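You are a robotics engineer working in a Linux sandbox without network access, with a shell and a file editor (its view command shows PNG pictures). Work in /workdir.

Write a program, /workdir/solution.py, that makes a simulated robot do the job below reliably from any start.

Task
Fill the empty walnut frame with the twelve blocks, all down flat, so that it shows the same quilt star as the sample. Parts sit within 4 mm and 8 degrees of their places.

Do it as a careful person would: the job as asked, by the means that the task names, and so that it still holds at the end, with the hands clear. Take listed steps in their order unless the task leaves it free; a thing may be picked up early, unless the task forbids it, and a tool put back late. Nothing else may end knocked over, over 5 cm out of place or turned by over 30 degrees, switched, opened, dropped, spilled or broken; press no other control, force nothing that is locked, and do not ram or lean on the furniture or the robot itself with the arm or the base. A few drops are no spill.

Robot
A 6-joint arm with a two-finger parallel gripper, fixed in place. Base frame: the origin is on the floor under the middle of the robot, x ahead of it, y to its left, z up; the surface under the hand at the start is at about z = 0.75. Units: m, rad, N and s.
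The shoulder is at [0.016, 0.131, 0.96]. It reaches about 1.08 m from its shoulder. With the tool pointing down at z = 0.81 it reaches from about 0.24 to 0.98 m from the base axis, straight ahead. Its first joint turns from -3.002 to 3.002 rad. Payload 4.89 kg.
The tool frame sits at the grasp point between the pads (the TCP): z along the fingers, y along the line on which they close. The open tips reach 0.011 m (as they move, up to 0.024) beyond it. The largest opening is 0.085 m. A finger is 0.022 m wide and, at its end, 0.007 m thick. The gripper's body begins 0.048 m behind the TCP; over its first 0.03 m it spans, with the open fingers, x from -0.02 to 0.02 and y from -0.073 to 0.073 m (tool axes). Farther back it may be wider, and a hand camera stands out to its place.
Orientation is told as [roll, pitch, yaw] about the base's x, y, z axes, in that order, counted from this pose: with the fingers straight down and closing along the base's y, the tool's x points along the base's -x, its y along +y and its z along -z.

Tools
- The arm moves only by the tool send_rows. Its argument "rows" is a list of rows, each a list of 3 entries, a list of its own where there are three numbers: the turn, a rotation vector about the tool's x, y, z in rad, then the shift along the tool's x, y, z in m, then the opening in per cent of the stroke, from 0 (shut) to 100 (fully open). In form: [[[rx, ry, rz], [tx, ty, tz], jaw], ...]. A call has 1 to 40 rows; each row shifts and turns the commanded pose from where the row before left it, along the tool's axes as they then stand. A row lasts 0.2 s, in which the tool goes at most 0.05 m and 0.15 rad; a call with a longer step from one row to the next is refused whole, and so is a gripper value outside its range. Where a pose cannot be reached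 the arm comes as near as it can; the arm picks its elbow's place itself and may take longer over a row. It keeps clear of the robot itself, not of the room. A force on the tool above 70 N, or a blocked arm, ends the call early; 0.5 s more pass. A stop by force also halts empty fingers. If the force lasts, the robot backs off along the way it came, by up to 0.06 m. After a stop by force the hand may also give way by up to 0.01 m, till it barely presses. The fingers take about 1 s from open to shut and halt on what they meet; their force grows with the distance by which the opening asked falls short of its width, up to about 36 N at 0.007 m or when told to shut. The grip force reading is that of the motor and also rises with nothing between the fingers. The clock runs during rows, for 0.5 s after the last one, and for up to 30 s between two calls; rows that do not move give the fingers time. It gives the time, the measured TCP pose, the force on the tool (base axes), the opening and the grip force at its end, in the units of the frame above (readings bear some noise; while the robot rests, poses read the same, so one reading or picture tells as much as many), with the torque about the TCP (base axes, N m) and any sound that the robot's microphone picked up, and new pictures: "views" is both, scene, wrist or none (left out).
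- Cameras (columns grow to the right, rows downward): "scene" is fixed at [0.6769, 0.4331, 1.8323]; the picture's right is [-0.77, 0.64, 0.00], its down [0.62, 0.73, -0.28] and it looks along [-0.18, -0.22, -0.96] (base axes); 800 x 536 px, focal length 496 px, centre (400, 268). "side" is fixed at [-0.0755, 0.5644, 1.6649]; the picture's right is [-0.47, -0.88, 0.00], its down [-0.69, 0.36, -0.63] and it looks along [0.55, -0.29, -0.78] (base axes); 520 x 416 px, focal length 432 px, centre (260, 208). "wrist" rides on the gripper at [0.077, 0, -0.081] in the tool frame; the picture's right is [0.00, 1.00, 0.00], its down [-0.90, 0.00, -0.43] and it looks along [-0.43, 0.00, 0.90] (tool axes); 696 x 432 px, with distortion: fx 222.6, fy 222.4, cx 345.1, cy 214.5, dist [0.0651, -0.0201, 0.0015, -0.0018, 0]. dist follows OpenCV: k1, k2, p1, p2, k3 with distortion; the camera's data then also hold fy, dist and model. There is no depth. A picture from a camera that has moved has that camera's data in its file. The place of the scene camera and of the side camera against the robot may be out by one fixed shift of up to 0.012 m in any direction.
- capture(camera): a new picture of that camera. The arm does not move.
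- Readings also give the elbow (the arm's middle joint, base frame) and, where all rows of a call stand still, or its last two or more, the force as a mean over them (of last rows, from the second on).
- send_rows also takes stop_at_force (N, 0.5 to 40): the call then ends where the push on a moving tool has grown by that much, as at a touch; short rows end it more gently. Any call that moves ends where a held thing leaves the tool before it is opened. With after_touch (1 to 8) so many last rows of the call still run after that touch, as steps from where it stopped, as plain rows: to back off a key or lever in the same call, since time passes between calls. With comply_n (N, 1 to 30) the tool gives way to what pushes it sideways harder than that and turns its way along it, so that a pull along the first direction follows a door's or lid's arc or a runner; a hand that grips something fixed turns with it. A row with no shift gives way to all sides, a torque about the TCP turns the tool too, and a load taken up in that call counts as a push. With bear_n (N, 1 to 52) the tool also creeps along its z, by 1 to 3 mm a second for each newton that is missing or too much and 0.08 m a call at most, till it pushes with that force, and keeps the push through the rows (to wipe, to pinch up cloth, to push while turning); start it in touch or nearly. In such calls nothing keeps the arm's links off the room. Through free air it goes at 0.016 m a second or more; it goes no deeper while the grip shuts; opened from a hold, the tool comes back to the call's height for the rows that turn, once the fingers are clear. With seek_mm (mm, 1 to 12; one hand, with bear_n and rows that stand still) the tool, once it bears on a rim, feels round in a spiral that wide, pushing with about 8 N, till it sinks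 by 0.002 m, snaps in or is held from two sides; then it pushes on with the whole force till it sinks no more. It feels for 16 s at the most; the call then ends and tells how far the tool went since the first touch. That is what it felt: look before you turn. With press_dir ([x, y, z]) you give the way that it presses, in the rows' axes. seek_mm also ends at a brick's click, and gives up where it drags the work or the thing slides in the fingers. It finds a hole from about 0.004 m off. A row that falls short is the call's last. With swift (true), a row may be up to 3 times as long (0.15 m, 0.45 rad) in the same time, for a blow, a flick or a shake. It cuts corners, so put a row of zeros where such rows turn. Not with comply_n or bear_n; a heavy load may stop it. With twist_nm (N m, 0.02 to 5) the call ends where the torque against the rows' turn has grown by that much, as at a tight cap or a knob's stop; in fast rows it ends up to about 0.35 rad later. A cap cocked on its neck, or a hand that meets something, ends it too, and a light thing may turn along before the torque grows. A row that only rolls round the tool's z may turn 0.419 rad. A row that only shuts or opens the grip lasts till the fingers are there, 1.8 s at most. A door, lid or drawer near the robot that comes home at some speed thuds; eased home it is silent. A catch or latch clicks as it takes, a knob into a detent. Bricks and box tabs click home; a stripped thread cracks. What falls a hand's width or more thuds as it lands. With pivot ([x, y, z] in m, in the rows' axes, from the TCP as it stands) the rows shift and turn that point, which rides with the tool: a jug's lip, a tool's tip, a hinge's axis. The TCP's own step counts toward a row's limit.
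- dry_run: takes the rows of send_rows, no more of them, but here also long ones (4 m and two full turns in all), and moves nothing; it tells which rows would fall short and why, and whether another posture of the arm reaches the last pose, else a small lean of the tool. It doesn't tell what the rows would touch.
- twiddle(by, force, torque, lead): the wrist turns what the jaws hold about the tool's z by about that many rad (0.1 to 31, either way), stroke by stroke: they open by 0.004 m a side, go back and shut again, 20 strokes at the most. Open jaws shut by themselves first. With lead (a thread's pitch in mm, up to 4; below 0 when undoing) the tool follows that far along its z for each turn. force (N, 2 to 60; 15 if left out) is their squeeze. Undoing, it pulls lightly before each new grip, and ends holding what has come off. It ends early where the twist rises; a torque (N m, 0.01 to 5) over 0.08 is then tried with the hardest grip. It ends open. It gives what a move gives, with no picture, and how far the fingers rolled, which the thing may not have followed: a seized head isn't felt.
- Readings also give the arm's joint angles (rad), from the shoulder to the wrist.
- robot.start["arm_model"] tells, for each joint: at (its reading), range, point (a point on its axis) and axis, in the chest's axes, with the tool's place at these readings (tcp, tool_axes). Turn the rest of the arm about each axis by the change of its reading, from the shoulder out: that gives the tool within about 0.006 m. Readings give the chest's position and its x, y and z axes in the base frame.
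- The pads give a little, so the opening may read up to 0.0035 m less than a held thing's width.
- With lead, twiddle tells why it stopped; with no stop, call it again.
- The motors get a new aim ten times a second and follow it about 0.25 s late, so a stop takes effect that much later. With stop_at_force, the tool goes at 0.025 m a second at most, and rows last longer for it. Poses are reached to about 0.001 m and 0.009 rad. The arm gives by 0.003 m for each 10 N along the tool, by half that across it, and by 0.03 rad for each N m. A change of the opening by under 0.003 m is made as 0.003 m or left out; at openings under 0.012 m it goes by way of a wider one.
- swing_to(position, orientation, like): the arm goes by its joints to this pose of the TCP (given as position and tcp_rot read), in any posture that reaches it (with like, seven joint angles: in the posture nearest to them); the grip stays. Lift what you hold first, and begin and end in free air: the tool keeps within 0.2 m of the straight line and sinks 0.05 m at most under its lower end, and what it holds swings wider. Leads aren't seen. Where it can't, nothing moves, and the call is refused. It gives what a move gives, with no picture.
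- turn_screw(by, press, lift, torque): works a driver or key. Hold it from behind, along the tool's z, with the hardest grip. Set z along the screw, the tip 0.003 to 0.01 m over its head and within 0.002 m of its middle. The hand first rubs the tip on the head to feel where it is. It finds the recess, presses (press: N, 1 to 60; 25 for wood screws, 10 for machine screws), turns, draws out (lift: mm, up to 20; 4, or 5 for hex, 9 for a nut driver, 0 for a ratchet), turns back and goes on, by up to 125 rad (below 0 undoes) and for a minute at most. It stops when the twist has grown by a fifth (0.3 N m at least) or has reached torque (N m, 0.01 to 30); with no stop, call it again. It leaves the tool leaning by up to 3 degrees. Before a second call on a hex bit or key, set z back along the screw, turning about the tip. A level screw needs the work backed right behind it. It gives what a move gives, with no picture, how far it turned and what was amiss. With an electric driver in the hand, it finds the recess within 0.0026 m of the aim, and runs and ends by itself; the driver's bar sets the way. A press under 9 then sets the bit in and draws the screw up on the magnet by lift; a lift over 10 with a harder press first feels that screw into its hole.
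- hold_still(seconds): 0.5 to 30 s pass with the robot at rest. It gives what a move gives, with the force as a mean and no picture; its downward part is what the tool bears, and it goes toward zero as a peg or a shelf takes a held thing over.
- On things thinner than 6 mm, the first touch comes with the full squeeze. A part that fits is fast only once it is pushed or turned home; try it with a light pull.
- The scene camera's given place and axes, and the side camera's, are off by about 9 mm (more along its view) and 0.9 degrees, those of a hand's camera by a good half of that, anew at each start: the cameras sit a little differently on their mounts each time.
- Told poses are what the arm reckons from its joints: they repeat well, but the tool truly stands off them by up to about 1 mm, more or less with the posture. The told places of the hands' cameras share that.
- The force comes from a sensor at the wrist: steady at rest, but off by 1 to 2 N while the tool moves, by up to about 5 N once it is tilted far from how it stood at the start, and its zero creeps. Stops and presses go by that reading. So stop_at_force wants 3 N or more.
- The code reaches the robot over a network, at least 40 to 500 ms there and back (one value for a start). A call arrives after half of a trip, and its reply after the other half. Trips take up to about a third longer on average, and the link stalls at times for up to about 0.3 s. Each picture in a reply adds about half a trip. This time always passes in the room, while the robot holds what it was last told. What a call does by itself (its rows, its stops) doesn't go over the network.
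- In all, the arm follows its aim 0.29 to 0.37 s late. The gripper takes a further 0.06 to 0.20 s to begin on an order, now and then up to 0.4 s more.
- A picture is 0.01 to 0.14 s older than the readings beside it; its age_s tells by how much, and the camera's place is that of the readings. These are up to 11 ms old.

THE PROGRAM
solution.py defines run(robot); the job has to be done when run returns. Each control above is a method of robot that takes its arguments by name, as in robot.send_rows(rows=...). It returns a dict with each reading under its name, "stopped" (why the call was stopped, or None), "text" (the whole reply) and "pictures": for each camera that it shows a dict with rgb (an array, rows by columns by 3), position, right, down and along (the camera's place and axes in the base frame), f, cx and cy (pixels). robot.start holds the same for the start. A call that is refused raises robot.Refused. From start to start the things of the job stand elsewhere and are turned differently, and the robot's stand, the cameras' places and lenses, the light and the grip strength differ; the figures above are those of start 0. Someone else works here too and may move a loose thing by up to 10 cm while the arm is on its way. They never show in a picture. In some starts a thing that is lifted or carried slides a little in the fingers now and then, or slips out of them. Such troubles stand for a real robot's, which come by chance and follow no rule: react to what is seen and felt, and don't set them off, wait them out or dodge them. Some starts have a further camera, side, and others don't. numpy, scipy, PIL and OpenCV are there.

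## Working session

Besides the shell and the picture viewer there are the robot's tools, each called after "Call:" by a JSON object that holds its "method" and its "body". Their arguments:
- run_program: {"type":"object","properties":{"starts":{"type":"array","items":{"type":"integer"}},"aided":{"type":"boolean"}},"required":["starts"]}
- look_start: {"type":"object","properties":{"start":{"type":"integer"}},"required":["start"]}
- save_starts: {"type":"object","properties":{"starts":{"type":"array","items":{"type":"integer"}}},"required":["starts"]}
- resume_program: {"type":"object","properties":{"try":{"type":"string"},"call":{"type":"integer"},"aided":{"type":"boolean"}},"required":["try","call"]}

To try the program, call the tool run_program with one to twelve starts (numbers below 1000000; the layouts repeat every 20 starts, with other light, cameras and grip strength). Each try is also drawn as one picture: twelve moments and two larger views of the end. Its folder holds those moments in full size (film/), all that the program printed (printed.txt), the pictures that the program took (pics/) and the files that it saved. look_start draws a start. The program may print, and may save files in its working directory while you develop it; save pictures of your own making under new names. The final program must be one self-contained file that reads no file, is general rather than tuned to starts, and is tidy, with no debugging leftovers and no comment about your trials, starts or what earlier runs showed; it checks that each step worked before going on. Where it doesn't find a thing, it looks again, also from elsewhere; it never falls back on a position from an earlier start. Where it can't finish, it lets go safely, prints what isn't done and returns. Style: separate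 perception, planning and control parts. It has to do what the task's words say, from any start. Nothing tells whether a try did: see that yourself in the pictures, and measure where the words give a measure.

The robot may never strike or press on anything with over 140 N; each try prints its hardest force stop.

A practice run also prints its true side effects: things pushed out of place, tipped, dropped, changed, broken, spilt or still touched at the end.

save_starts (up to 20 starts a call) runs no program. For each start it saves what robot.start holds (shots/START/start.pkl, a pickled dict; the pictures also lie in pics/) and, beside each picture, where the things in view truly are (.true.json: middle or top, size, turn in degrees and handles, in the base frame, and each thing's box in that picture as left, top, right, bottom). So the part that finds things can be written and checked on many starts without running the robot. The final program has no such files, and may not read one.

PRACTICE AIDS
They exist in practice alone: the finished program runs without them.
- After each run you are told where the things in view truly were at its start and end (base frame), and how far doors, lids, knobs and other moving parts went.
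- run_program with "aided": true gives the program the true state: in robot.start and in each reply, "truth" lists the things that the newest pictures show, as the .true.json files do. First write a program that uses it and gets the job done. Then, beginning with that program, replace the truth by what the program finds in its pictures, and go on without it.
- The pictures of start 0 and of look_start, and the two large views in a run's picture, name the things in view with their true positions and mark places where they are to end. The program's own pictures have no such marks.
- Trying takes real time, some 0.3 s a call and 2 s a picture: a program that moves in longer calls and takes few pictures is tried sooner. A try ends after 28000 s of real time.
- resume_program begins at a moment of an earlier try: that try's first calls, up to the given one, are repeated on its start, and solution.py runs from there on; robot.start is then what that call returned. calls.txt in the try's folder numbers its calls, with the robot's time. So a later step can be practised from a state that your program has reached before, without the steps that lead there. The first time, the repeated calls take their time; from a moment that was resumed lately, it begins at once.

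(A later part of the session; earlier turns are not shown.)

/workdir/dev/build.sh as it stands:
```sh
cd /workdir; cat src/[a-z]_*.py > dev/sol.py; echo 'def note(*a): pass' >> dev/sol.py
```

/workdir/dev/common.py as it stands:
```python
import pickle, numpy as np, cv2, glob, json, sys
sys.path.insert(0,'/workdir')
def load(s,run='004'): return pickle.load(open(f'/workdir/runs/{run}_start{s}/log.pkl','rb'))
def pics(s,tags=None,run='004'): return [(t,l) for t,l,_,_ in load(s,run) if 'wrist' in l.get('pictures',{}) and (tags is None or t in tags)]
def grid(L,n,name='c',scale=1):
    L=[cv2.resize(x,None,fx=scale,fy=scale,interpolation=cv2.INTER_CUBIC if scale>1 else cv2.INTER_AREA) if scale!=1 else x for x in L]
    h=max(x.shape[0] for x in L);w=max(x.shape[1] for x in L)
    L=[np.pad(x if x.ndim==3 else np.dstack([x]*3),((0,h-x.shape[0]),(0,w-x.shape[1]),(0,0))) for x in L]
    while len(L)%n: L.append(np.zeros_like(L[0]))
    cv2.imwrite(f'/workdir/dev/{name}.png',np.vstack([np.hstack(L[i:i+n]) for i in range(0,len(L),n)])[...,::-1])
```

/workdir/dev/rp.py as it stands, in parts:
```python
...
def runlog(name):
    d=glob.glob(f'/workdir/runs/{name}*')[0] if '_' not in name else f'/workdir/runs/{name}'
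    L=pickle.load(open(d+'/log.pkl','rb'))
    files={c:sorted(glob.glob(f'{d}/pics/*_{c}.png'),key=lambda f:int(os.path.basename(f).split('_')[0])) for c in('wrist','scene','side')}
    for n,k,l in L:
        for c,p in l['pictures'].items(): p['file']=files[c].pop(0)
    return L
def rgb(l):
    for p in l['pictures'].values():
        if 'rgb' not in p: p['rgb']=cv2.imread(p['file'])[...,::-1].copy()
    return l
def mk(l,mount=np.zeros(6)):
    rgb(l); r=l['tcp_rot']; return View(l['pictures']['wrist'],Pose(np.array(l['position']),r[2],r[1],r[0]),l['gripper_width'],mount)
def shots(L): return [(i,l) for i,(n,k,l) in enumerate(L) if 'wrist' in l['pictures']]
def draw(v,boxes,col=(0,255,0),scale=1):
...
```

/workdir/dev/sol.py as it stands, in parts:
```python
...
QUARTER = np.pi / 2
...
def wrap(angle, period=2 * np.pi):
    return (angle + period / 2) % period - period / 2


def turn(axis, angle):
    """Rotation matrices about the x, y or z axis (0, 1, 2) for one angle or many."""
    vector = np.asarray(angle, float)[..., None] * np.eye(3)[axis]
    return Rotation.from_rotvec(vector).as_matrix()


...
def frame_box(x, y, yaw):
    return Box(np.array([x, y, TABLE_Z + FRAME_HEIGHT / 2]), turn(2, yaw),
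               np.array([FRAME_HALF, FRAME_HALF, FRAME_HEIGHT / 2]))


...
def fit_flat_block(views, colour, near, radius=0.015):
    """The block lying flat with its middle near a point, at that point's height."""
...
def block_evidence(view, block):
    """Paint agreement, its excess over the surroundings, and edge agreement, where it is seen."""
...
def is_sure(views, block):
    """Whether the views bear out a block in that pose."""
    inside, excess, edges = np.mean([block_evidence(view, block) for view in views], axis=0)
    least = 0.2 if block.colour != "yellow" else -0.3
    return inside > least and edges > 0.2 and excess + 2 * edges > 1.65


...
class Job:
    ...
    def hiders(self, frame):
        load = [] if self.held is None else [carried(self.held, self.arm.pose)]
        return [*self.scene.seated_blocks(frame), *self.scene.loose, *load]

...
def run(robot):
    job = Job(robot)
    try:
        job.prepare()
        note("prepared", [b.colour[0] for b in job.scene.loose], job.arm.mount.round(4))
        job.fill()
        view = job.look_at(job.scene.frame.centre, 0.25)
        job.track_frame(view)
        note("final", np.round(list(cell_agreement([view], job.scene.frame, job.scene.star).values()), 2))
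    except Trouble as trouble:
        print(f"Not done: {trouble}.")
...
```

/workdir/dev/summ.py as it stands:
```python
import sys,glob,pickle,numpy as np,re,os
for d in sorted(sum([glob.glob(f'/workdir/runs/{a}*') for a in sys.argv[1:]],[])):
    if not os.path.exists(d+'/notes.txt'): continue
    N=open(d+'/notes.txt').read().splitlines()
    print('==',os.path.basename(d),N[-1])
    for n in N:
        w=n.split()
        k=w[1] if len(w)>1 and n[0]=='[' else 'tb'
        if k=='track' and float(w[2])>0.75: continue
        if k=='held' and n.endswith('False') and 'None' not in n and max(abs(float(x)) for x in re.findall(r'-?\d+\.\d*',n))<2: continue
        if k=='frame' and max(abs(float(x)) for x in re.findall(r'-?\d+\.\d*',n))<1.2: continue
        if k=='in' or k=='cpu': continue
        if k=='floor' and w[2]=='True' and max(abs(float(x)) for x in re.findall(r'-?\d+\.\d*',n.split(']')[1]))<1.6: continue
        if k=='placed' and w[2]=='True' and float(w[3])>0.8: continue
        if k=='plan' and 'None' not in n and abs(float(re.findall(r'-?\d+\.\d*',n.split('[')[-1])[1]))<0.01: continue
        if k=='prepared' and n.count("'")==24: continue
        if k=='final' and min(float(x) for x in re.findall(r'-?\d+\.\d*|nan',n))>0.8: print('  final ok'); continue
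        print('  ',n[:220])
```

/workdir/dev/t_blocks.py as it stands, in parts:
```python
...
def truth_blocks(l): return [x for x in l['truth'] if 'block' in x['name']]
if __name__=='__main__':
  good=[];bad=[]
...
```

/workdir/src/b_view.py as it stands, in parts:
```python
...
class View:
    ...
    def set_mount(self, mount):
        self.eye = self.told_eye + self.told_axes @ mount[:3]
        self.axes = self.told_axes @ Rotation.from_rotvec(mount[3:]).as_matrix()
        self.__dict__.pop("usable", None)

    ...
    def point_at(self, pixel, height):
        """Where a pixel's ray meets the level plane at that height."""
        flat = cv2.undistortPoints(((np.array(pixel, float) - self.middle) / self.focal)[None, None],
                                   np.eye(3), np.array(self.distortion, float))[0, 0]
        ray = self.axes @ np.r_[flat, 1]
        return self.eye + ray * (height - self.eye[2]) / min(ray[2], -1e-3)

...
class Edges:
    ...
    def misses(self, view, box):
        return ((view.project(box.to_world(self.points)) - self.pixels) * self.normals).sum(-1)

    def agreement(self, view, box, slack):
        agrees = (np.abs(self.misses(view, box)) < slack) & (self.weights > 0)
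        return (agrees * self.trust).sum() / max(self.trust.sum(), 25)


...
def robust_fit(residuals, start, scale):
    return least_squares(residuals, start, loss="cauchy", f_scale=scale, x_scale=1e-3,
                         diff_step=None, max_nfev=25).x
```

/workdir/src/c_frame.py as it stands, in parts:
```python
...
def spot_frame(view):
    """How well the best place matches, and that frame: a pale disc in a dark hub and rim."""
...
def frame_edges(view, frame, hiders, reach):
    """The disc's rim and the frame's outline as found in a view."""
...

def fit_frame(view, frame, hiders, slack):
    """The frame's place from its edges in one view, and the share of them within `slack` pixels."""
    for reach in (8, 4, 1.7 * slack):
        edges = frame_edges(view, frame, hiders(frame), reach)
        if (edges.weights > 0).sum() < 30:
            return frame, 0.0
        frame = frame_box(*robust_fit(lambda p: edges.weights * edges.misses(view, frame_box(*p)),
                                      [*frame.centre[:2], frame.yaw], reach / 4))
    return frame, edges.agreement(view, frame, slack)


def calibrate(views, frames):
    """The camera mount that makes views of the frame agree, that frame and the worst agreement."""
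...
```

Call:
{"method": "run_program", "body": {"starts": [1,2,3,8], "aided": true}}

```text
start 1: the program ran to its end; ended at 93 s after 41 calls; force stops 0; side effects: none; picture: runs/007_start1/film.png
truly, at the start (base frame, m): walnut frame middle [0.634, 0.295, 0.76], turned -87.0 degrees; corner block middle [0.557, 0.429, 0.761], turned 29.0 degrees; star point block middle [0.634, 0.136, 0.761], turned -12.0 degrees; star point block middle [0.604, 0.067, 0.761], turned 56.0 degrees; corner block middle [0.502, 0.364, 0.761], turned -20.0 degrees; star point block middle [0.76, -0.036, 0.761], turned -107.0 degrees; star point block middle [0.628, -0.046, 0.761], turned 15.0 degrees; corner block middle [0.553, 0.003, 0.761], turned 96.0 degrees; star point block middle [0.669, 0.037, 0.761], turned 51.0 degrees; star point block middle [0.494, 0.437, 0.761], turned 93.0 degrees; corner block middle [0.656, 0.545, 0.761], turned 176.0 degrees; star point block middle [0.676, 0.466, 0.761], turned -38.0 degrees; star point block middle [0.52, 0.167, 0.761], turned 44.0 degrees
truly, at the end (base frame, m): walnut frame middle [0.634, 0.295, 0.76], turned -87.0 degrees; corner block middle [0.557, 0.429, 0.761], turned 29.0 degrees; star point block middle [0.634, 0.136, 0.761], turned -12.0 degrees; star point block middle [0.604, 0.067, 0.761], turned 56.0 degrees; corner block middle [0.502, 0.364, 0.761], turned -20.0 degrees; star point block middle [0.76, -0.036, 0.761], turned -107.0 degrees; star point block middle [0.628, -0.046, 0.761], turned 15.0 degrees; corner block middle [0.553, 0.003, 0.761], turned 96.0 degrees; star point block middle [0.669, 0.037, 0.761], turned 51.0 degrees; star point block middle [0.494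, 0.437, 0.761], turned 93.0 degrees; corner block middle [0.656, 0.545, 0.761], turned 176.0 degrees; star point block middle [0.676, 0.466, 0.761], turned -38.0 degrees; star point block middle [0.52, 0.167, 0.761], turned 44.0 degrees; badge back middle [0.77, 0.29, 0.753], turned -90.0 degrees; plain card middle [0.8, 0.18, 0.75], turned -90.0 degrees; badge front middle [0.77, 0.37, 0.754], turned -90.0 degrees
Not done: the views of the frame do not agree.

start 2: the program ran to its end; ended at 608 s after 287 calls; force stops 0; side effects: none; picture: runs/007_start2/film.png
truly, at the start (base frame, m): walnut frame middle [0.747, 0.403, 0.76], turned 94.0 degrees; corner block middle [0.751, 0.559, 0.761], turned 10.0 degrees; star point block middle [0.618, 0.452, 0.761], turned 58.0 degrees; star point block middle [0.635, 0.083, 0.761], turned 5.0 degrees; corner block middle [0.588, 0.755, 0.761], turned -81.0 degrees; star point block middle [0.77, 0.224, 0.761], turned -171.0 degrees; star point block middle [0.746, 0.053, 0.761], turned -173.0 degrees; corner block middle [0.73, 0.145, 0.761], turned 27.0 degrees; star point block middle [0.618, 0.195, 0.761], turned 92.0 degrees; star point block middle [0.61, 0.606, 0.761], turned -115.0 degrees; corner block middle [0.644, 0.55, 0.761], turned -176.0 degrees; star point block middle [0.675, 0.635, 0.761], turned 42.0 degrees; star point block middle [0.816, 0.048, 0.761], turned -94.0 degrees; thank you stamp middle [0.86, -0.21, 0.783], turned -90.0 degrees; handmade stamp middle [0.92, -0.21, 0.783], turned -90.0 degrees
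truly, at the end (base frame, m): walnut frame middle [0.748, 0.403, 0.76], turned 94.0 degrees; corner block middle [0.691, 0.452, 0.773], turned 4.0 degrees; star point block middle [0.798, 0.424, 0.773], turned -86.0 degrees; star point block middle [0.762, 0.456, 0.773], turned 93.0 degrees; corner block middle [0.797, 0.459, 0.773], turned -86.0 degrees; star point block middle [0.769, 0.351, 0.773], turned -177.0 degrees; star point block middle [0.801, 0.388, 0.773], turned 4.0 degrees; corner block middle [0.804, 0.353, 0.773], turned 4.0 degrees; star point block middle [0.697, 0.381, 0.773], turned 93.0 degrees; star point block middle [0.694, 0.416, 0.773], turned -176.0 degrees; corner block middle [0.698, 0.347, 0.773], turned -176.0 degrees; star point block middle [0.726, 0.454, 0.773], turned 4.0 degrees; star point block middle [0.733, 0.35, 0.773], turned -86.0 degrees; badge back middle [0.87, 0.39, 0.753], turned -90.0 degrees; badge front middle [0.87, 0.47, 0.754], turned -90.0 degrees; badge back middle [0.93, 0.39, 0.753], turned -90.0 degrees
truly, parts that move: roller embosser folder turns from 0 (shut) to 110 (open) degrees: -0 at the start, -0 to -0 on the way, -0 at the end; roller embosser plate slides from 0 (shut) to 250 (open) mm: 0 at the start, 0 to 0 on the way, 0 at the end

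start 3: the program ran to its end; ended at 821 s after 325 calls; force stops 0; side effects: none; picture: runs/007_start3/film.png
truly, at the start (base frame, m): walnut frame middle [0.63, 0.28, 0.76], turned -90.0 degrees; corner block middle [0.568, 0.528, 0.761], turned 36.0 degrees; star point block middle [0.501, 0.294, 0.761], turned -179.0 degrees; star point block middle [0.614, 0.068, 0.761], turned 11.0 degrees; corner block middle [0.686, 0.422, 0.761], turned 173.0 degrees; star point block middle [0.702, 0.036, 0.762], turned 60.0 degrees; star point block middle [0.546, 0.062, 0.761], turned -69.0 degrees; corner block middle [0.596, 0.146, 0.761], turned 177.0 degrees; star point block middle [0.49, 0.127, 0.761], turned -3.0 degrees; star point block middle [0.576, 0.424, 0.761], turned -150.0 degrees; corner block middle [0.51, 0.473, 0.761], turned 90.0 degrees; star point block middle [0.698, 0.51, 0.761], turned 37.0 degrees; star point block middle [0.761, -0.11, 0.761], turned 105.0 degrees; thank you stamp middle [0.76, -0.31, 0.783], turned -90.0 degrees; handmade stamp middle [0.82, -0.31, 0.783], turned -90.0 degrees; roller embosser folder middle [0.85, -0.143, 0.8], turned to -0.0 degrees (shut 0.0, open 110.0)
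truly, at the end (base frame, m): walnut frame middle [0.63, 0.28, 0.76], turned -90.0 degrees; corner block middle [0.682, 0.332, 0.773], turned 0.0 degrees; star point block middle [0.578, 0.263, 0.773], turned 90.0 degrees; star point block middle [0.647, 0.332, 0.773], turned 90.0 degrees; corner block middle [0.577, 0.333, 0.773], turned 180.0 degrees; star point block middle [0.648, 0.227, 0.773], turned -180.0 degrees; star point block middle [0.683, 0.261, 0.773], turned 0.0 degrees; corner block middle [0.577, 0.227, 0.773], turned 180.0 degrees; star point block middle [0.613, 0.332, 0.773], turned -1.0 degrees; star point block middle [0.578, 0.298, 0.773], turned 180.0 degrees; corner block middle [0.683, 0.227, 0.773], turned 90.0 degrees; star point block middle [0.682, 0.296, 0.773], turned -91.0 degrees; star point block middle [0.761, -0.11, 0.761], turned 105.0 degrees; badge back middle [0.77, 0.29, 0.753], turned -90.0 degrees; badge front middle [0.77, 0.37, 0.754], turned -90.0 degrees; badge back middle [0.83, 0.29, 0.753], turned -90.0 degrees
truly, parts that move: roller embosser folder turns from 0 (shut) to 110 (open) degrees: -0 at the start, -0 to -0 on the way, -0 at the end; roller embosser plate slides from 0 (shut) to 250 (open) mm: 0 at the start, 0 to 0 on the way, 0 at the end

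start 8: the program ran to its end; ended at 829 s after 324 calls; force stops 0; side effects: none; picture: runs/007_start8/film.png
truly, at the start (base frame, m): walnut frame middle [0.73, 0.38, 0.76], turned -90.0 degrees; corner block middle [0.742, 0.546, 0.761], turned 71.0 degrees; star point block middle [0.64, 0.524, 0.761], turned 36.0 degrees; star point block middle [0.814, 0.086, 0.761], turned -45.0 degrees; corner block middle [0.589, 0.326, 0.761], turned 155.0 degrees; star point block middle [0.621, 0.181, 0.761], turned 132.0 degrees; star point block middle [0.64, -0.026, 0.761], turned -19.0 degrees; corner block middle [0.626, 0.047, 0.761], turned -67.0 degrees; star point block middle [0.685, 0.172, 0.761], turned 60.0 degrees; star point block middle [0.681, 0.619, 0.761], turned 34.0 degrees; corner block middle [0.761, 0.703, 0.761], turned 9.0 degrees; star point block middle [0.61, 0.385, 0.761], turned -8.0 degrees; star point block middle [0.79, 0.226, 0.761], turned -113.0 degrees
truly, at the end (base frame, m): walnut frame middle [0.73, 0.38, 0.76], turned -90.0 degrees; corner block middle [0.677, 0.433, 0.773], turned 90.0 degrees; star point block middle [0.711, 0.432, 0.773], turned 0.0 degrees; star point block middle [0.782, 0.362, 0.773], turned 0.0 degrees; corner block middle [0.677, 0.327, 0.773], turned -180.0 degrees; star point block middle [0.782, 0.397, 0.773], turned -91.0 degrees; star point block middle [0.714, 0.328, 0.773], turned -90.0 degrees; corner block middle [0.783, 0.327, 0.773], turned -90.0 degrees; star point block middle [0.677, 0.361, 0.773], turned 90.0 degrees; star point block middle [0.677, 0.397, 0.773], turned -180.0 degrees; corner block middle [0.783, 0.432, 0.773], turned -1.0 degrees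; star point block middle [0.748, 0.328, 0.773], turned 180.0 degrees; star point block middle [0.747, 0.432, 0.773], turned 90.0 degrees; badge back middle [0.87, 0.39, 0.753], turned -90.0 degrees; badge front middle [0.87, 0.47, 0.754], turned -90.0 degrees; badge back middle [0.93, 0.39, 0.753], turned -90.0 degrees
truly, parts that move: roller embosser folder turns from 0 (shut) to 110 (open) degrees: -0 at the start, -0 to -0 on the way, -0 at the end; roller embosser plate slides from 0 (shut) to 250 (open) mm: 0 at the start, 0 to 0 on the way, 0 at the end
```

```bash
cd /workdir; python3 dev/summ.py 007
```

```text
== 007_start1 [42] cpu 9
== 007_start2 [288] cpu 85
   [8] track 0.75 [744.2 397.5] 2.78
   [79] plan yellow [0.588 0.755 0.761] (1.5, 1.5) [ 1.72 -0.17  0.05  0.11]
   [89] held [-2.2  0.2 -0. ] False
   [106] trouble the fingers have not got hold of a teal block
   [143] balked at [ 0.  -0.3  7.2] [0.05, 0.08, -0.01]
   [146] held [0.2 0.2 3.6] False
   [221] trouble a red block has slipped from the fingers
   [256] held [-0.6  0.9  4.2] False
   [268] trouble a teal block is not where it was
   [277] held [-2.3 -0.1 -0.4] False
  final ok
== 007_start3 [326] cpu 112
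   [8] track 0.7 [630.1 284.4] 4.17
   [10] track 0.74 [630.5 280.9] 3.84
   [12] track 0.75 [633.1 278.6] 3.58
   [65] track 0.73 [629.2 279.8] -0.5
   [76] trouble a yellow block is not where it was
   [114] trouble a yellow block is not where it was
   [117] trouble a yellow block is not where it was
   [189] trouble a red block is not where it was
   [209] balked at [ 0.2  0.7 19.3] [0.03, 0.02, 0.01]
   [250] trouble a red block is not where it was
   [261] trouble a red block is not where it was
   [272] trouble a red block is not where it was
   [283] trouble a red block is not where it was
   [294] trouble a red block is not where it was
   [305] trouble a red block is not where it was
   [316] trouble a red block is not where it was
   [326] final [ 1.    1.    1.    1.   -0.93  1.    1.    1.    1.    1.    1.    1.  ]
== 007_start8 [325] cpu 117
   [6] track 0.67 [731. 392.] 0.18
   [8] track 0.65 [732.3 388.8] -0.03
   [12] track 0.71 [738.3 379.9] -4.8
   [73] trouble the fingers have not got hold of a yellow block
   [76] trouble a yellow block is not where it was
   [89] balked at [ 0.2 -0.1  6.6] [0.09, -0.05, 0.01]
   [108] trouble a red block has slipped from the fingers
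   [243] plan yellow [0.761 0.704 0.761] None [ 1.72 -0.79  0.05  1.51]
   [246] trouble the block lies otherwise than planned
   [246] plan yellow [0.756 0.696 0.761] (1.5, 1.5) [ 0.58 -0.35  0.05  0.11]
   [249] trouble the block lies otherwise than planned
   [249] plan yellow [0.76  0.703 0.761] None [ 1.73 -0.79  0.05  1.51]
   [271] held [-0.6  0.4  2.3] False
   [284] plan red [0.76  0.272 0.761] (0.5, 1.5) [ 2.4  -0.52  0.04  0.11]
   [287] trouble the block lies otherwise than planned
   [287] plan red [0.759 0.273 0.761] None [ 0.87 -0.52  0.05  1.53]
   [290] trouble the block lies otherwise than planned
   [290] plan red [0.76  0.273 0.761] None [ 0.84 -0.52  0.04  1.54]
  final ok
```

```bash
cd /workdir/dev; head -12 ../runs/007_start1/notes.txt; cat > t1.py <<'E'
from rp import *
L=runlog('007_start1'); S=shots(L)
out=[];V=[];F=[]
for i,l in S[1:6]:
    v=mk(l); m,f=spot_frame(v); g,a=fit_frame(v,f,lambda f:(),4); V.append(v);F.append(g)
m,f,a=calibrate(V,F); print(m,f.centre,f.yaw,a)
for v in V:
    e=frame_edges(v,f,(),4); im=v.rgb.copy(); print(e.agreement(v,f,1.2))
    for p,m,w in zip(e.pixels,e.misses(v,f),e.weights):
        cv2.circle(im,tuple(((p+.5)).astype(int)),2,(0,255,0) if abs(m)<1.2 and w>0 else (255,0,255),-1)
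    out.append(im)
grid(out,3,scale=.85)
print([[t['centre'] for t in l['truth'] if 'frame' in t['name']] for i,l in S])
E
python3 t1.py
```

```text
[4] track 0.9 [636.9 288. ] 1.92
[6] track 0.79 [640.6 288.7] 2.15
[8] track 1.0 [636.5 287.9] 2.21
[10] track 1.0 [637.2 289.6] 1.97
[12] track 0.77 [637.4 292.8] 1.94
[14] track 0.89 [637.  287.6] 1.95
[16] track 0.79 [640.9 288.4] 2.12
[18] track 1.0 [636.5 287.7] 2.21
[20] track 1.0 [637.3 289.8] 1.98
[22] track 0.82 [637.2 292.7] 1.89
[24] track 0.9 [637.  287.7] 1.92
[26] track 0.81 [640.9 288.5] 2.19
[ 0.00428831 -0.00170558  0.00105021  0.00348148  0.00736476 -0.00556893] [0.63466331 0.2941592  0.76      ] 0.041855298474604286 0.9926470588235294
1.0
0.9926470588235294
1.0
1.0
1.0
[[[0.634, 0.295, 0.76]], [[0.634, 0.295, 0.76]], [[0.634, 0.295, 0.76]], [[0.634, 0.295, 0.76]], [[0.634, 0.295, 0.76]], [[0.634, 0.295, 0.76]], [[0.634, 0.295, 0.76]], [[0.634, 0.295, 0.76]], [[0.634, 0.295, 0.76]], [[0.634, 0.295, 0.76]], [[0.634, 0.295, 0.76]], [[0.634, 0.295, 0.76]], [[0.634, 0.295, 0.76]], [[0.634, 0.295, 0.76]], [[0.634, 0.295, 0.76]], [[0.634, 0.295, 0.76]], [[0.634, 0.295, 0.76]], [[0.634, 0.295, 0.76]], [[0.634, 0.295, 0.76]], [[0.634, 0.295, 0.76]], [[0.634, 0.295, 0.76]]]
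```

View /workdir/dev/c.png

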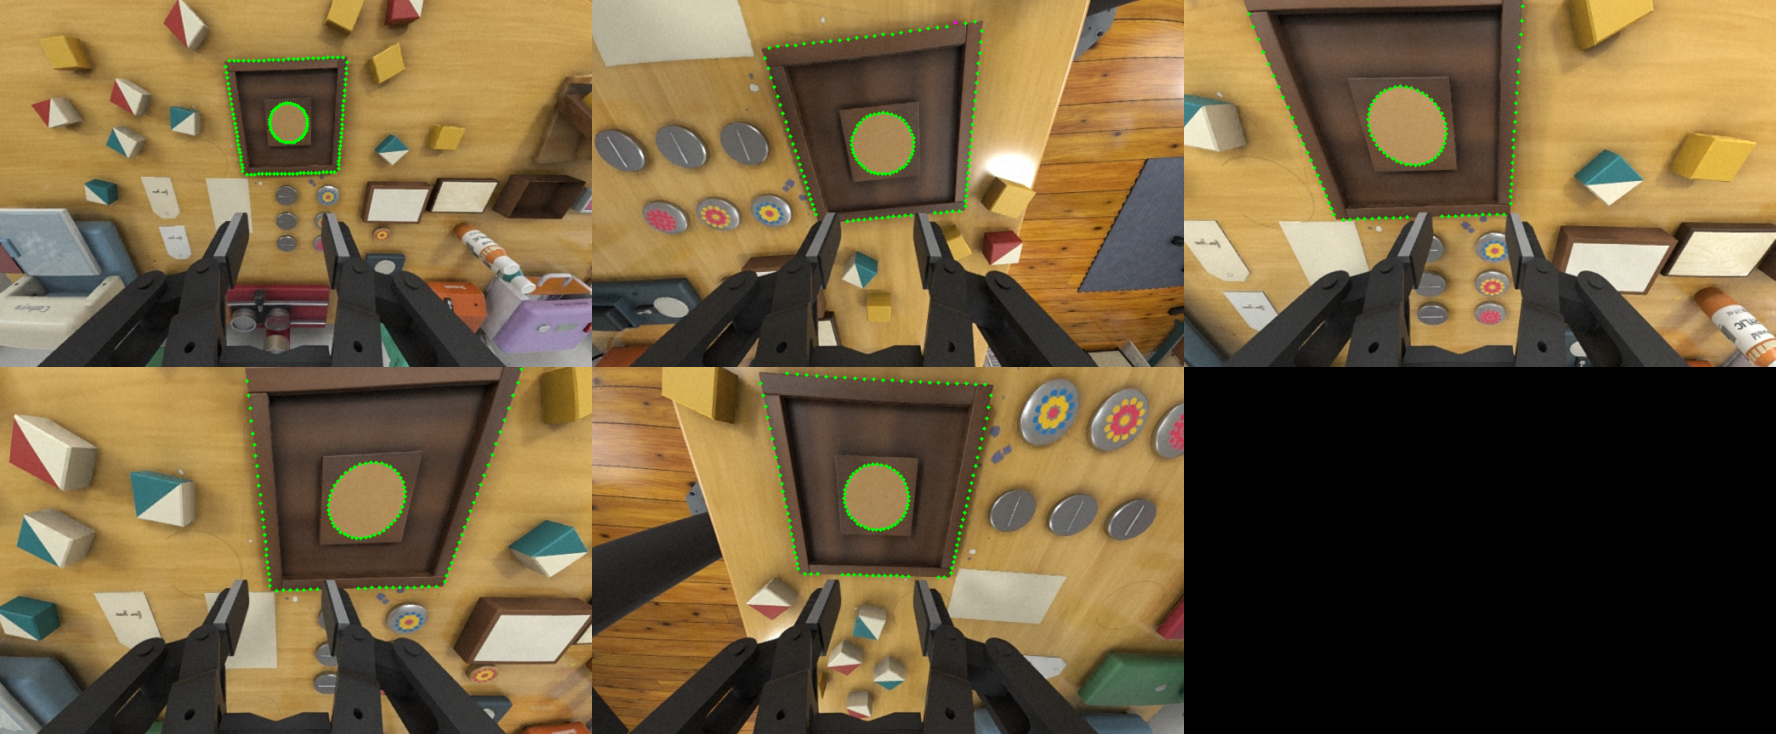

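```bash
cd /workdir; python3 - <<'E'
s=open('src/c_frame.py').read()
a=s.index("def fit_frame(")
s=s[:a]+'''def fit_frame(view, frame, hiders):
    """The frame's place from its edges in one view, and the share of them that agree."""
    for reach in (8, 4, 2):
        edges = frame_edges(view, frame, hiders(frame), reach)
        if (edges.weights > 0).sum() < 25:
            return frame, 0.0
        frame = frame_box(*robust_fit(lambda p: edges.weights * edges.misses(view, frame_box(*p)),
                                      [*frame.centre[:2], frame.yaw], reach / 4))
    return frame, edges.agreement(view, frame)


def sight_frame(view):
    """The frame's rough place and its edges for a camera whose mount is unknown, or None."""
    def residuals(mount):
        view.set_mount(mount)
        return np.r_[edges.weights * edges.misses(view, frame), mount[:3] / 0.01, mount[3:] / 0.02]

    frame, mount = spot_frame(view)[1], np.zeros(6)
    if frame is None:
        return None
    for reach in (14, 10, 6, 3, 2):
        edges = frame_edges(view, frame, (), reach)
        if (edges.weights > 0).sum() < 50:
            return None
        mount = robust_fit(residuals, mount, reach / 4)
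        view.set_mount(mount)
    return (frame, edges) if edges.agreement(view, frame) > 0.6 else None


def calibrate(views, sightings):
    """The camera mount that makes views of the frame agree, that frame and the worst agreement."""
    def unpack(p):
        for view in views:
            view.set_mount(p[:6])
        return frame_box(*p[6:])

    def residuals(p):
        frame = unpack(p)
        misses = [edges.weights * edges.misses(view, frame) for view, edges in zip(views, found)]
        return np.concatenate(misses + [p[:3] / 0.02, p[3:6] / 0.04])

    first = sightings[0][0]
    found = [replace(edges, points=edges.points @ turn(2, np.round((first.yaw - frame.yaw) / QUARTER) * QUARTER))
             for frame, edges in sightings]
    p = robust_fit(residuals, np.r_[np.zeros(6), first.centre[:2], first.yaw], 10)
    for reach in (3, 2):
        found = [frame_edges(view, unpack(p), (), reach) for view in views]
        p = robust_fit(residuals, p, reach / 4)
    frame = unpack(p)
    return p[:6], frame, min(edges.agreement(view, frame) for view, edges in zip(views, found))
'''
open('src/c_frame.py','w').write(s)
s=open('src/b_view.py').read()
s=s.replace("def agreement(self, view, box, slack):","def agreement(self, view, box):").replace("box)) < slack)","box)) < 1.2)")
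s=s.replace('''x_scale=1e-3,
                         diff_step=None, max_nfev=25).x''','''x_scale=1e-3, max_nfev=40).x''')
open('src/b_view.py','w').write(s)
E
cd dev; cat > t_cal2.py <<'E'
from rp import *
np.set_printoptions(suppress=True,linewidth=200)
import common
sets=[(os.path.basename(d),[l for i,l in shots(runlog(os.path.basename(d)))[1:6]]) for a in sys.argv[1:] for d in sorted(glob.glob(f'../runs/{a}*'))]
if len(sys.argv)>3: sets+=[(s,[l for t,l in common.pics(s,['cal'])][:5]) for s in [2,3,4,5,12,13,15,16,18,19,27,28]]
for nm,Ls in sets:
    V=[mk(l) for l in Ls]; t0=time.time()
    S=[sight_frame(v) for v in V]; ag=[round(s[1].agreement(v,s[0]),2) if s else None for s,v in zip(S,V)]
    k=[i for i,s in enumerate(S) if s]
    m,f,a=calibrate([V[i] for i in k],[S[i] for i in k])
    print(nm,*ag,(m*1e3).round(1),f.centre[:2].round(4),round(np.degrees(f.yaw),2),round(a,2),round(time.time()-t0,1))
E
python3 t_cal2.py 006 007 x
```

```text
006_start0 1.0 1.0 1.0 0.97 1.0 [-1.  -0.2  3.8  1.8  3.6 -1. ] [0.5802 0.2291] 0.01 0.96 3.5
007_start1 None 0.99 1.0 0.99 1.0 [ 4.4 -1.8  1.   3.1  6.8 -5.6] [0.6347 0.2942] 2.39 0.99 2.8
007_start2 0.9 0.96 0.97 0.99 0.9 [  7.9   2.9  -0.4  -6.7   1.5 -11.2] [0.7473 0.4035] 3.51 0.9 3.0
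007_start3 1.0 0.96 0.99 0.94 0.98 [-2.7  3.1 -9.2  9.2  1.5 -4.8] [0.6298 0.28  ] 0.1 0.94 3.2
007_start8 1.0 0.97 0.99 1.0 None [-8.  -0.9  4.5  6.1  2.   2.8] [0.7296 0.3811] 0.08 0.96 3.3
2 0.95 0.98 0.97 0.89 0.86 [  7.9   3.5  -0.6  -4.2   8.3 -34.2] [0.7475 0.4034] 4.89 0.9 3.6
3 1.0 0.96 1.0 0.99 0.85 [ -3.6   3.3  -9.2   8.9   9.8 -18.7] [0.63 0.28] 1.0 0.86 3.4
4 0.7 0.96 0.97 0.98 0.85 [ -1.4   2.7   1.8   7.8  12.2 -19.6] [0.757  0.4119] 4.26 0.85 3.4
5 0.88 0.96 0.97 0.98 None [-1.2  2.2  4.   0.1 11.8 10. ] [0.728  0.2763] -0.16 0.88 3.1
12 0.76 0.65 0.85 0.88 0.72 [-1.7  4.7 -0.3  2.8  5.4  1.4] [0.6306 0.4305] 0.08 0.79 3.6
13 0.69 1.0 1.0 0.95 0.86 [  5.3  -1.4   3.8   7.4   1.2 -13.6] [0.7803 0.3114] 0.13 0.89 2.9
15 1.0 1.0 1.0 None 0.84 [-8.  -6.5  5.1  1.8 -2.2 15.5] [0.6303 0.2299] -1.13 0.85 3.2
16 0.69 0.96 0.98 0.79 None [  7.2   5.5   2.1  -7.6  -1.  -21.1] [0.7292 0.2302] 1.43 0.93 3.2
18 1.0 0.97 1.0 0.99 None [ -6.2  -0.1   3.6   4.3  19.5 -35.2] [0.7309 0.379 ] 2.04 0.96 2.5
19 1.0 1.0 1.0 0.94 0.85 [  1.3   2.7   3.6  -1.   -1.3 -17.1] [0.6279 0.2422] 6.53 0.85 2.6
27 None None 1.0 1.0 None [ 2.   3.9  2.3 -4.1  3.9  1. ] [0.7359 0.3538] -0.24 0.98 2.3
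28 1.0 0.99 1.0 1.0 0.9 [  2.1  -2.6   2.6   1.8  10.7 -18. ] [0.7305 0.3792] 0.83 0.94 2.5
```

```bash
cd /workdir/dev; cat > sh.py <<'E'
from rp import *
L=runlog(sys.argv[1]); out=[]
for a in sys.argv[2:]:
    i=int(a)
    while 'wrist' not in L[i][2]['pictures']: i-=1
    im=rgb(L[i][2])['pictures']['wrist']['rgb'].copy(); cv2.putText(im,str(i),(5,25),0,.8,(255,255,255),2); out.append(im)
grid(out,3,scale=.8)
E
python3 sh.py 007_start3 75 113 116 188 200 249; grep -n -B6 -A8 'balked' ../runs/007_start3/notes.txt
```

```text
86-[189] trouble a red block is not where it was
87-[191] track 1.0 [629.4 279.6] -0.07
88-[197] plan yellow [0.567 0.528 0.761] (1.5, 1.5) [0.65 0.   0.05 0.11]
89-[207] held [ 0.4  0.3 -0.2] False
90-[207] track 1.0 [629.4 279.6] -0.09
91-[207] frame [ 0.1 -0.   0. ]
92:[209] balked at [ 0.2  0.7 19.3] [0.03, 0.02, 0.01]
93-[212] held [-0.3  0.1 -0.2] False
94-[212] track 1.0 [629.6 279.5] -0.16
95-[212] frame [ 0.2 -0.1  0. ]
96-[219] in [-0.2 -0.4  2.6] [1.0, -0.8, -0.4]
97-[221] floor True [-0.1  0.6  0.6] [0.3, -0.5, -0.4]
98-[224] track 1.0 [629.7 279.5] -0.15
99-[224] placed True 1.0
100-[224] plan teal [0.698 0.511 0.761] (1.5, 0.5) [0.65 0.   0.05 0.21]
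```

View /workdir/dev/c.png

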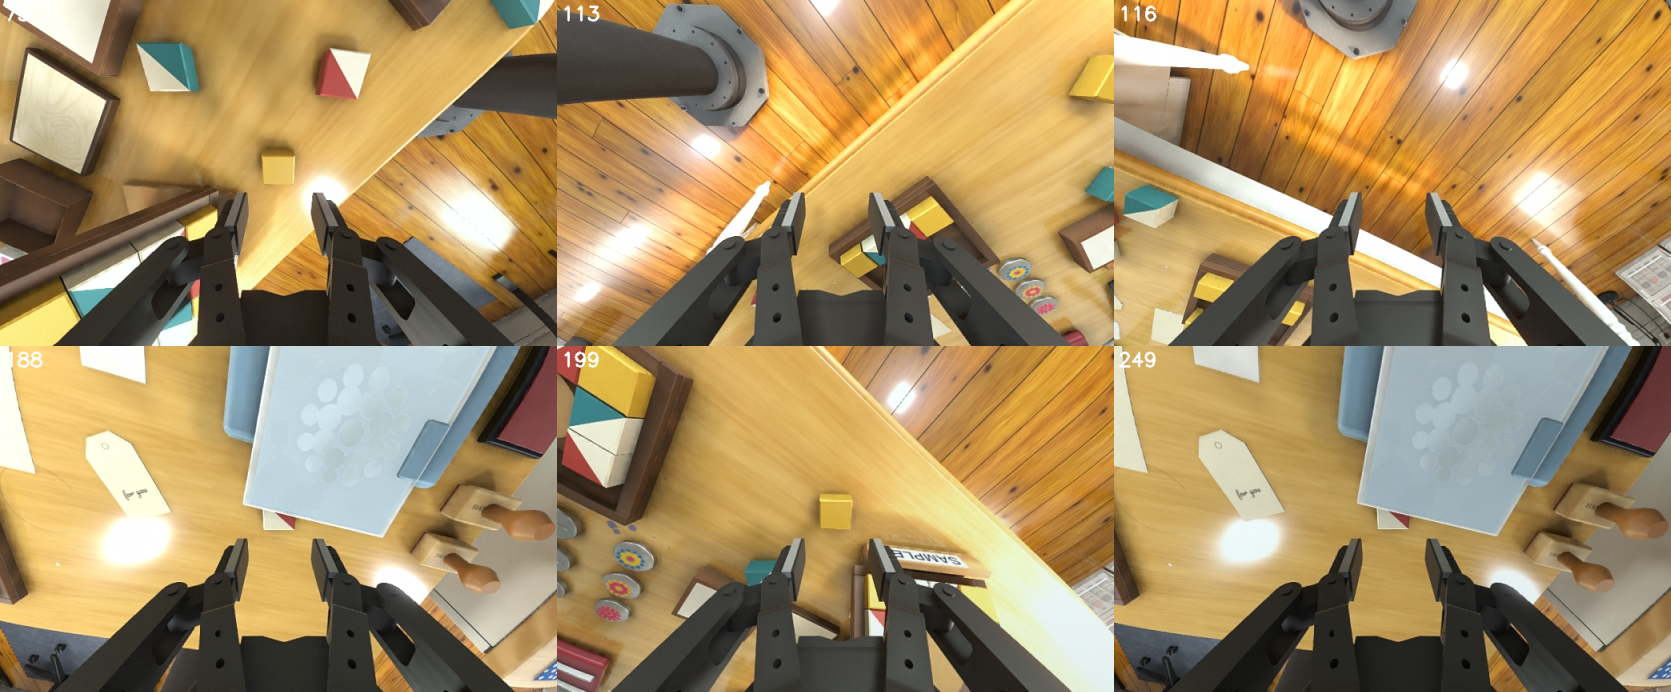

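```bash
cd /workdir/dev; python3 sh.py 007_start8 245 248 251 109 111 113 286 289 292; cp c.png d.png; cat > t1.py <<'E'
from rp import *
for nm in ('007_start2','007_start8'):
    L=runlog(nm); prev=None
    for i,(n,k,l) in enumerate(L):
        if l['stopped'] and 'changed by as much' not in l['stopped']:
            print(nm,i,l['stopped'],l['position'],l['gripper_width'],len(k['rows']),L[i-1][2]['position'], l['text'].split('\n')[-1][:200])
            for j in range(i,i+8):
                if L[j][2]['pictures']: print([(t['centre'],t['tilt'],t['yaw']) for t in L[j][2]['truth'] if 'block' in t['name'] and np.hypot(*(np.subtract(t['centre'],l['position'])[:2]))<0.08]); break
for nm,ii in (('007_start2',(88,142,145,255)),('007_start8',(270,))):
    L=runlog(nm)
    for i in ii:
        while not L[i][2]['pictures']: i-=1
        l=L[i][2]; v=mk(l)
        print(nm,i,[((np.subtract(t['centre'],l['position'])@v.tool.axes*1e3).round(1),t['tilt'],t['size']) for t in l['truth'] if 'block' in t['name'] and t['centre'][2]>0.78],np.degrees(l['tcp_rot']).round(1))
L=runlog('007_start3'); v=mk(L[188][2],np.array([-2.7,3.1,-9.2,9.2,1.5,-4.8])/1e3)
for z in (0.79,0.8): print(v.point_at((304,196),z),v.point_at((479,237),z))
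print([t for t in L[188][2]['truth'] if 'emboss' in t['name']])
E
python3 t1.py
```

```text
007_start2 220 stopped in row 13: the held thing left the tool; the commanded pose is now the measured one [0.7751, 0.2261, 0.8246] 0.0208 26 [0.7462, 0.0536, 0.825] stopped in row 13: the held thing left the tool; the commanded pose is now the measured one
[([0.769, 0.195, 0.761], 0, 109.0)]
007_start8 107 stopped in row 5: the held thing left the tool; the commanded pose is now the measured one [0.7311, 0.3156, 0.8244] 0.0208 10 [0.7891, 0.2268, 0.8257] stopped in row 5: the held thing left the tool; the commanded pose is now the measured one
[([0.677, 0.327, 0.773], 0, 180.0), ([0.783, 0.327, 0.773], 0, -90.0), ([0.76, 0.271, 0.761], 0, -132.0)]
007_start2 88 [(array([-1.1,  0.3, 24.3]), 0, [0.034, 0.034, 0.022])] [ -0.3 -10.2  94. ]
007_start2 133 [(array([-0.4,  0.3, 22. ]), 1, [0.034, 0.034, 0.022])] [0.2 0.1 3.6]
007_start2 145 [(array([-0.6,  0.6, 26.2]), 1, [0.034, 0.034, 0.022])] [-0.3  0.   4.1]
007_start2 255 [(array([ 0.1,  0.7, 27.5]), 0, [0.034, 0.034, 0.022])] [-0.1  0.3  3.7]
007_start8 270 [(array([ 0.5, -0.6, 25.3]), 0, [0.034, 0.034, 0.022])] [ 0.   0.  90.1]
[ 0.77316536 -0.0727035   0.79      ] [ 0.77383238 -0.21331308  0.79      ]
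[ 0.7772464  -0.07374749  0.8       ] [ 0.77787057 -0.2053236   0.8       ]
[{'name': 'roller embosser folder', 'centre': [0.85, -0.143, 0.8], 'handles': [[0.85, -0.194, 0.804]], 'moves': 'turns', 'axis': [-1.0, 0.0, 0.0], 'pivot': [0.975, -0.077, 0.8], 'now': -0.0, 'shut_open': [0.0, 110.0]}, {'name': 'roller embosser plate', 'centre': [0.85, -0.14, 0.794], 'moves': 'slides', 'axis': [1.0, 0.0, 0.0], 'now': 0.0, 'shut_open': [0.0, 0.25]}]
```

View /workdir/dev/d.png

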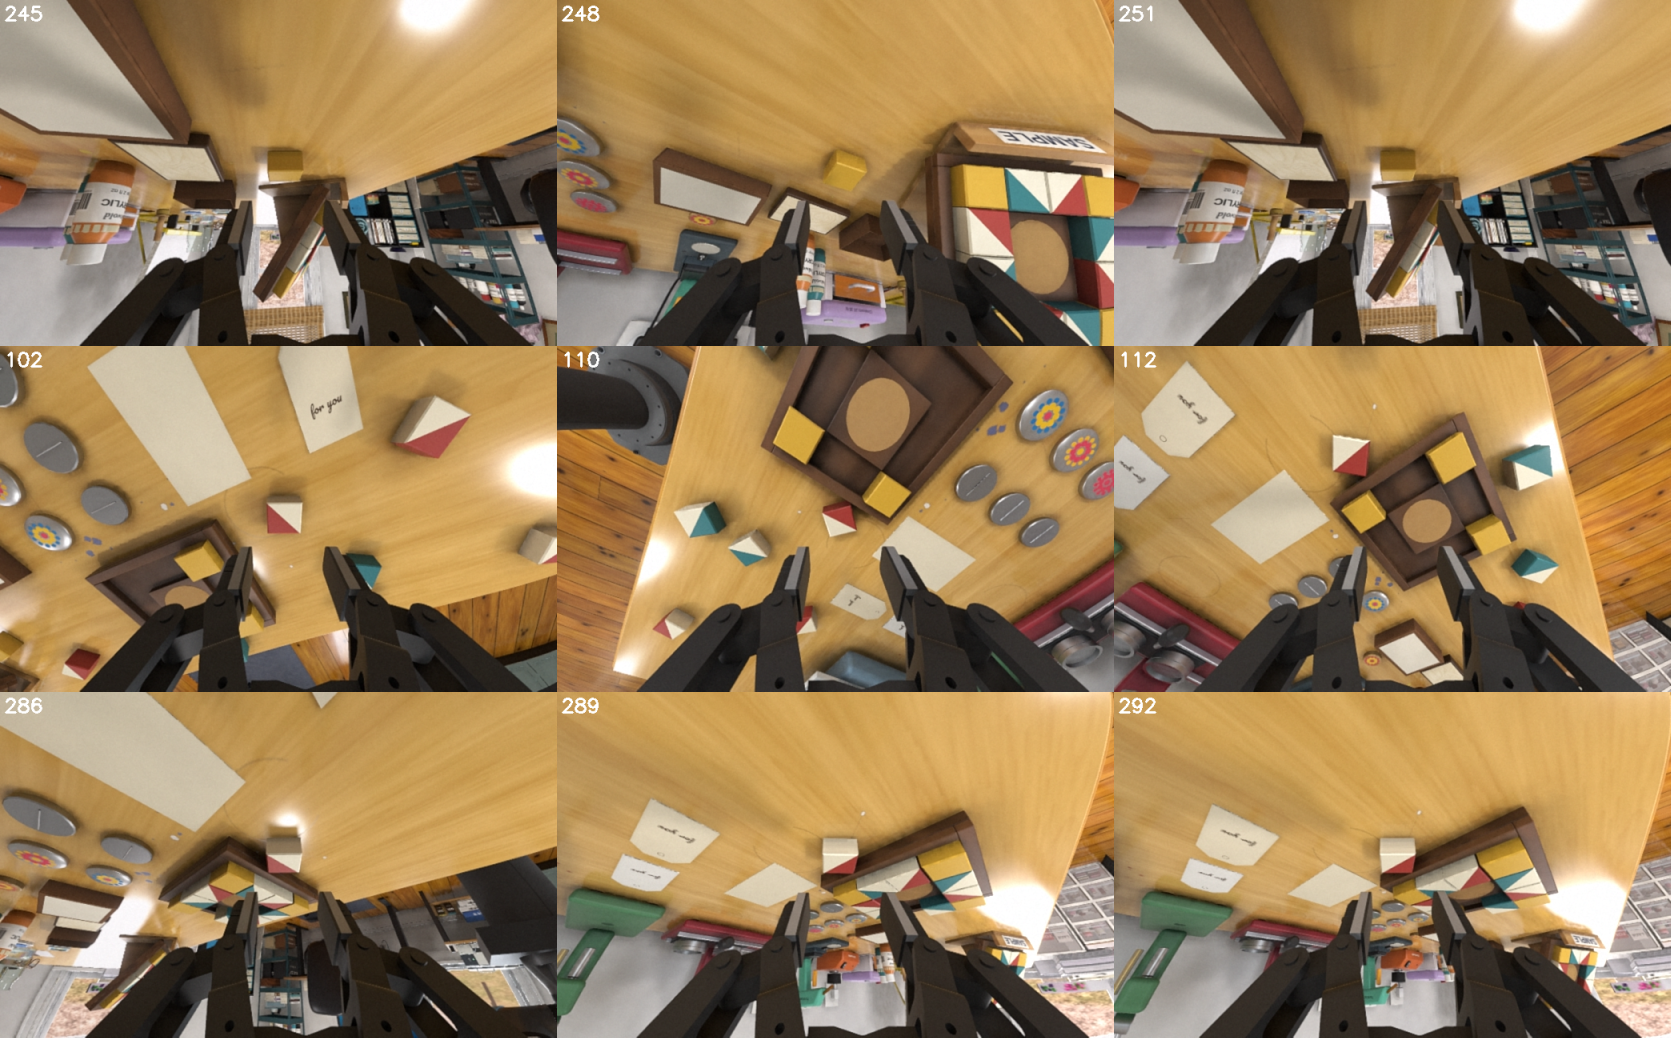

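```bash
cd /workdir/dev; cat > t_close.py <<'E'
from rp import *
import re
np.set_printoptions(suppress=True,linewidth=200)
def runs(args): return [os.path.basename(d) for a in args for d in sorted(glob.glob(f'/workdir/runs/{a}*')) if os.path.exists(d+'/notes.txt') and 'prepared' in open(d+'/notes.txt').read()]
def notes(nm): return [(int(n[1:n.index(']')]),n[n.index(']')+2:]) for n in open(f'/workdir/runs/{nm}/notes.txt').read().splitlines() if n.startswith('[')]
def nums(s): return np.array([float(x) for x in re.findall(r'-?\d+\.\d*(?:e-?\d+)?',s)])
def mount_of(nm): return nums([n for i,n in notes(nm) if n.startswith('prepared')][0].split('] [')[-1])
if __name__=='__main__':
  for nm in runs(sys.argv[1:]):
    L=runlog(nm); m=mount_of(nm); o={}
    for i,n in notes(nm):
        if not n.startswith('plan'): continue
        c=n.split()[1]; p=nums(n)[:3]
        while i<len(L) and not L[i][2]['pictures']: i+=1
        if i>=len(L): continue
        l=L[i][2]; v=mk(l,m); b=fit_flat_block([v],c,p)
        T=[t for t in l['truth'] if 'block' in t['name']]; t=min(T,key=lambda t:np.linalg.norm(t['centre']-b.centre)); d=(b.centre-t['centre'])@v.tool.axes*1e3
        e=block_evidence(v,b); dy=np.degrees(wrap(b.yaw-np.radians(t['yaw']),QUARTER))
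        if c=='yellow' or abs(d).max()>1.8 or abs(dy)>2 or not is_sure([v],b): print(nm,i,c,d.round(1),round(dy,1),e.round(2),is_sure([v],b),round(v.tool.pitch,2))
        del l['pictures']['wrist']['rgb']
E
python3 t_close.py 006 007
```

```text
006_start0 22 yellow [-0.9 -0.5  0. ] 0.0 [0.99 1.65 0.63] True -0.0
006_start0 46 yellow [1.2 0.6 0. ] 0.6 [0.93 1.66 0.63] True 0.01
006_start0 74 yellow [-0.3 -1.4  0. ] 0.1 [0.99 1.72 0.61] True -0.0
006_start0 97 yellow [ 0.7  0.2 -0. ] 0.2 [0.99 1.73 0.62] True -0.0
006_start0 292 red [20.6 58.6  0.3] -7.4 [-1.    0.    0.06] False 0.0
007_start2 22 yellow [1.1 0.1 0. ] -0.3 [0.87 1.62 0.57] True 0.01
007_start2 45 yellow [0.3 0.4 0. ] 0.1 [0.93 1.67 0.55] True 0.0
007_start2 63 yellow [ 0.2  0.7 -0. ] -0.2 [0.95 1.75 0.59] True 0.0
007_start2 81 yellow [ 0.8  0.1 -0.1] -0.0 [0.44 1.17 0.54] True -0.18
007_start2 267 teal [-15.5 -61.5  11.9] -44.5 [-1.   -0.03  0.01] False 0.0
007_start3 22 yellow [ 0.2 -0.6 -0. ] 1.0 [0.98 1.6  0.62] True -0.0
007_start3 40 yellow [ 0.8  0.6 -0. ] 1.4 [0.99 1.62 0.57] True 0.0
007_start3 57 yellow [0.9 0.7 0. ] 0.3 [0.87 1.58 0.56] True 0.0
007_start3 75 yellow [ 5.2 -0.8  0. ] 0.3 [-0.07  0.74  0.41] False 0.01
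007_start3 113 yellow [ 104.7 -100.8   12. ] -0.4 [0.6  0.37 0.24] False 0.0
007_start3 116 yellow [236.6 173.1  12.3] -2.7 [0.98 0.4  0.09] False 0.0
007_start3 188 red [ 1.9 21.6 -0.1] 42.6 [0.42 0.16 0.11] False 0.0
007_start3 199 yellow [-0.2  0.8  0. ] 0.4 [0.91 1.57 0.61] True -0.01
007_start3 249 red [ 8. 16.  0.] 44.9 [0.42 0.18 0.11] False 0.0
007_start3 260 red [ 7.9 15.8 -0. ] -44.9 [0.42 0.17 0.11] False 0.0
007_start3 271 red [ 8. 16.  0.] 43.5 [0.42 0.17 0.11] False 0.0
007_start3 282 red [ 3.8 20.6  0. ] -44.0 [0.42 0.18 0.1 ] False 0.0
007_start3 293 red [ 8.2 15.8 -0.1] 44.3 [0.41 0.15 0.11] False 0.0
007_start3 304 red [ 2.9 20.8 -0. ] -44.3 [0.42 0.15 0.1 ] False 0.0
007_start3 315 red [ 8.  15.7 -0. ] -44.2 [0.41 0.13 0.11] False -0.0
007_start8 26 yellow [ 0.7 -0.5 -0. ] 0.2 [0.98 1.46 0.56] True -0.0
007_start8 48 yellow [-0.5  1.7  0. ] 0.4 [1.   1.75 0.59] True 0.0
007_start8 67 yellow [1.1 0.4 0. ] 0.6 [0.99 1.68 0.58] True 0.0
007_start8 75 yellow [ 24.8 -22.8   0.2] 29.9 [-0.44  0.16 -0.03] False 0.01
007_start8 78 yellow [ 0.9 -0.1  0. ] -0.7 [0.99 1.72 0.53] True 0.0
007_start8 245 yellow [ 4.5  5.8 -4.5] 25.3 [0.56 1.14 0.28] True -0.79
007_start8 248 yellow [ 0.3  0.5 -0.1] -0.6 [1.   1.77 0.54] True -0.35
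007_start8 251 yellow [ 7.   6.8 -7. ] 36.3 [0.58 1.23 0.25] True -0.79
007_start8 264 yellow [-0.7  0.9 -0. ] -0.4 [0.98 1.76 0.6 ] True 0.0
```

```bash
cd /workdir/dev; cat > t1.py <<'E'
from rp import *
import common
Ls=[shots(runlog('007_start1'))[1][1],shots(runlog('007_start8'))[5][1]]+[common.pics(s,['cal'])[k][1] for s,k in ((15,3),(27,0),(27,1),(16,4))]
out=[]
for l in Ls:
    v=mk(l); m,f=spot_frame(v); print(round(m,2),f.centre.round(3),round(np.degrees(f.yaw)),[(t['centre'],t['yaw']) for t in l['truth'] if 'frame' in t['name']])
    out.append(draw(v,[f]))
grid(out,3,scale=.75)
E
python3 t1.py
```

```text
0.54 [0.639 0.287 0.76 ] 3 [([0.634, 0.295, 0.76], -87.0)]
0.49 [0.738 0.38  0.76 ] -5 [([0.73, 0.38, 0.76], -90.0)]
0.51 [0.639 0.224 0.76 ] 5 [([0.63, 0.23, 0.76], -90.0)]
0.57 [0.732 0.35  0.76 ] 1 [([0.734, 0.355, 0.76], -90.0)]
0.51 [0.741 0.347 0.76 ] 3 [([0.734, 0.355, 0.76], -90.0)]
0.46 [0.723 0.224 0.76 ] 5 [([0.73, 0.23, 0.76], -90.0)]
```

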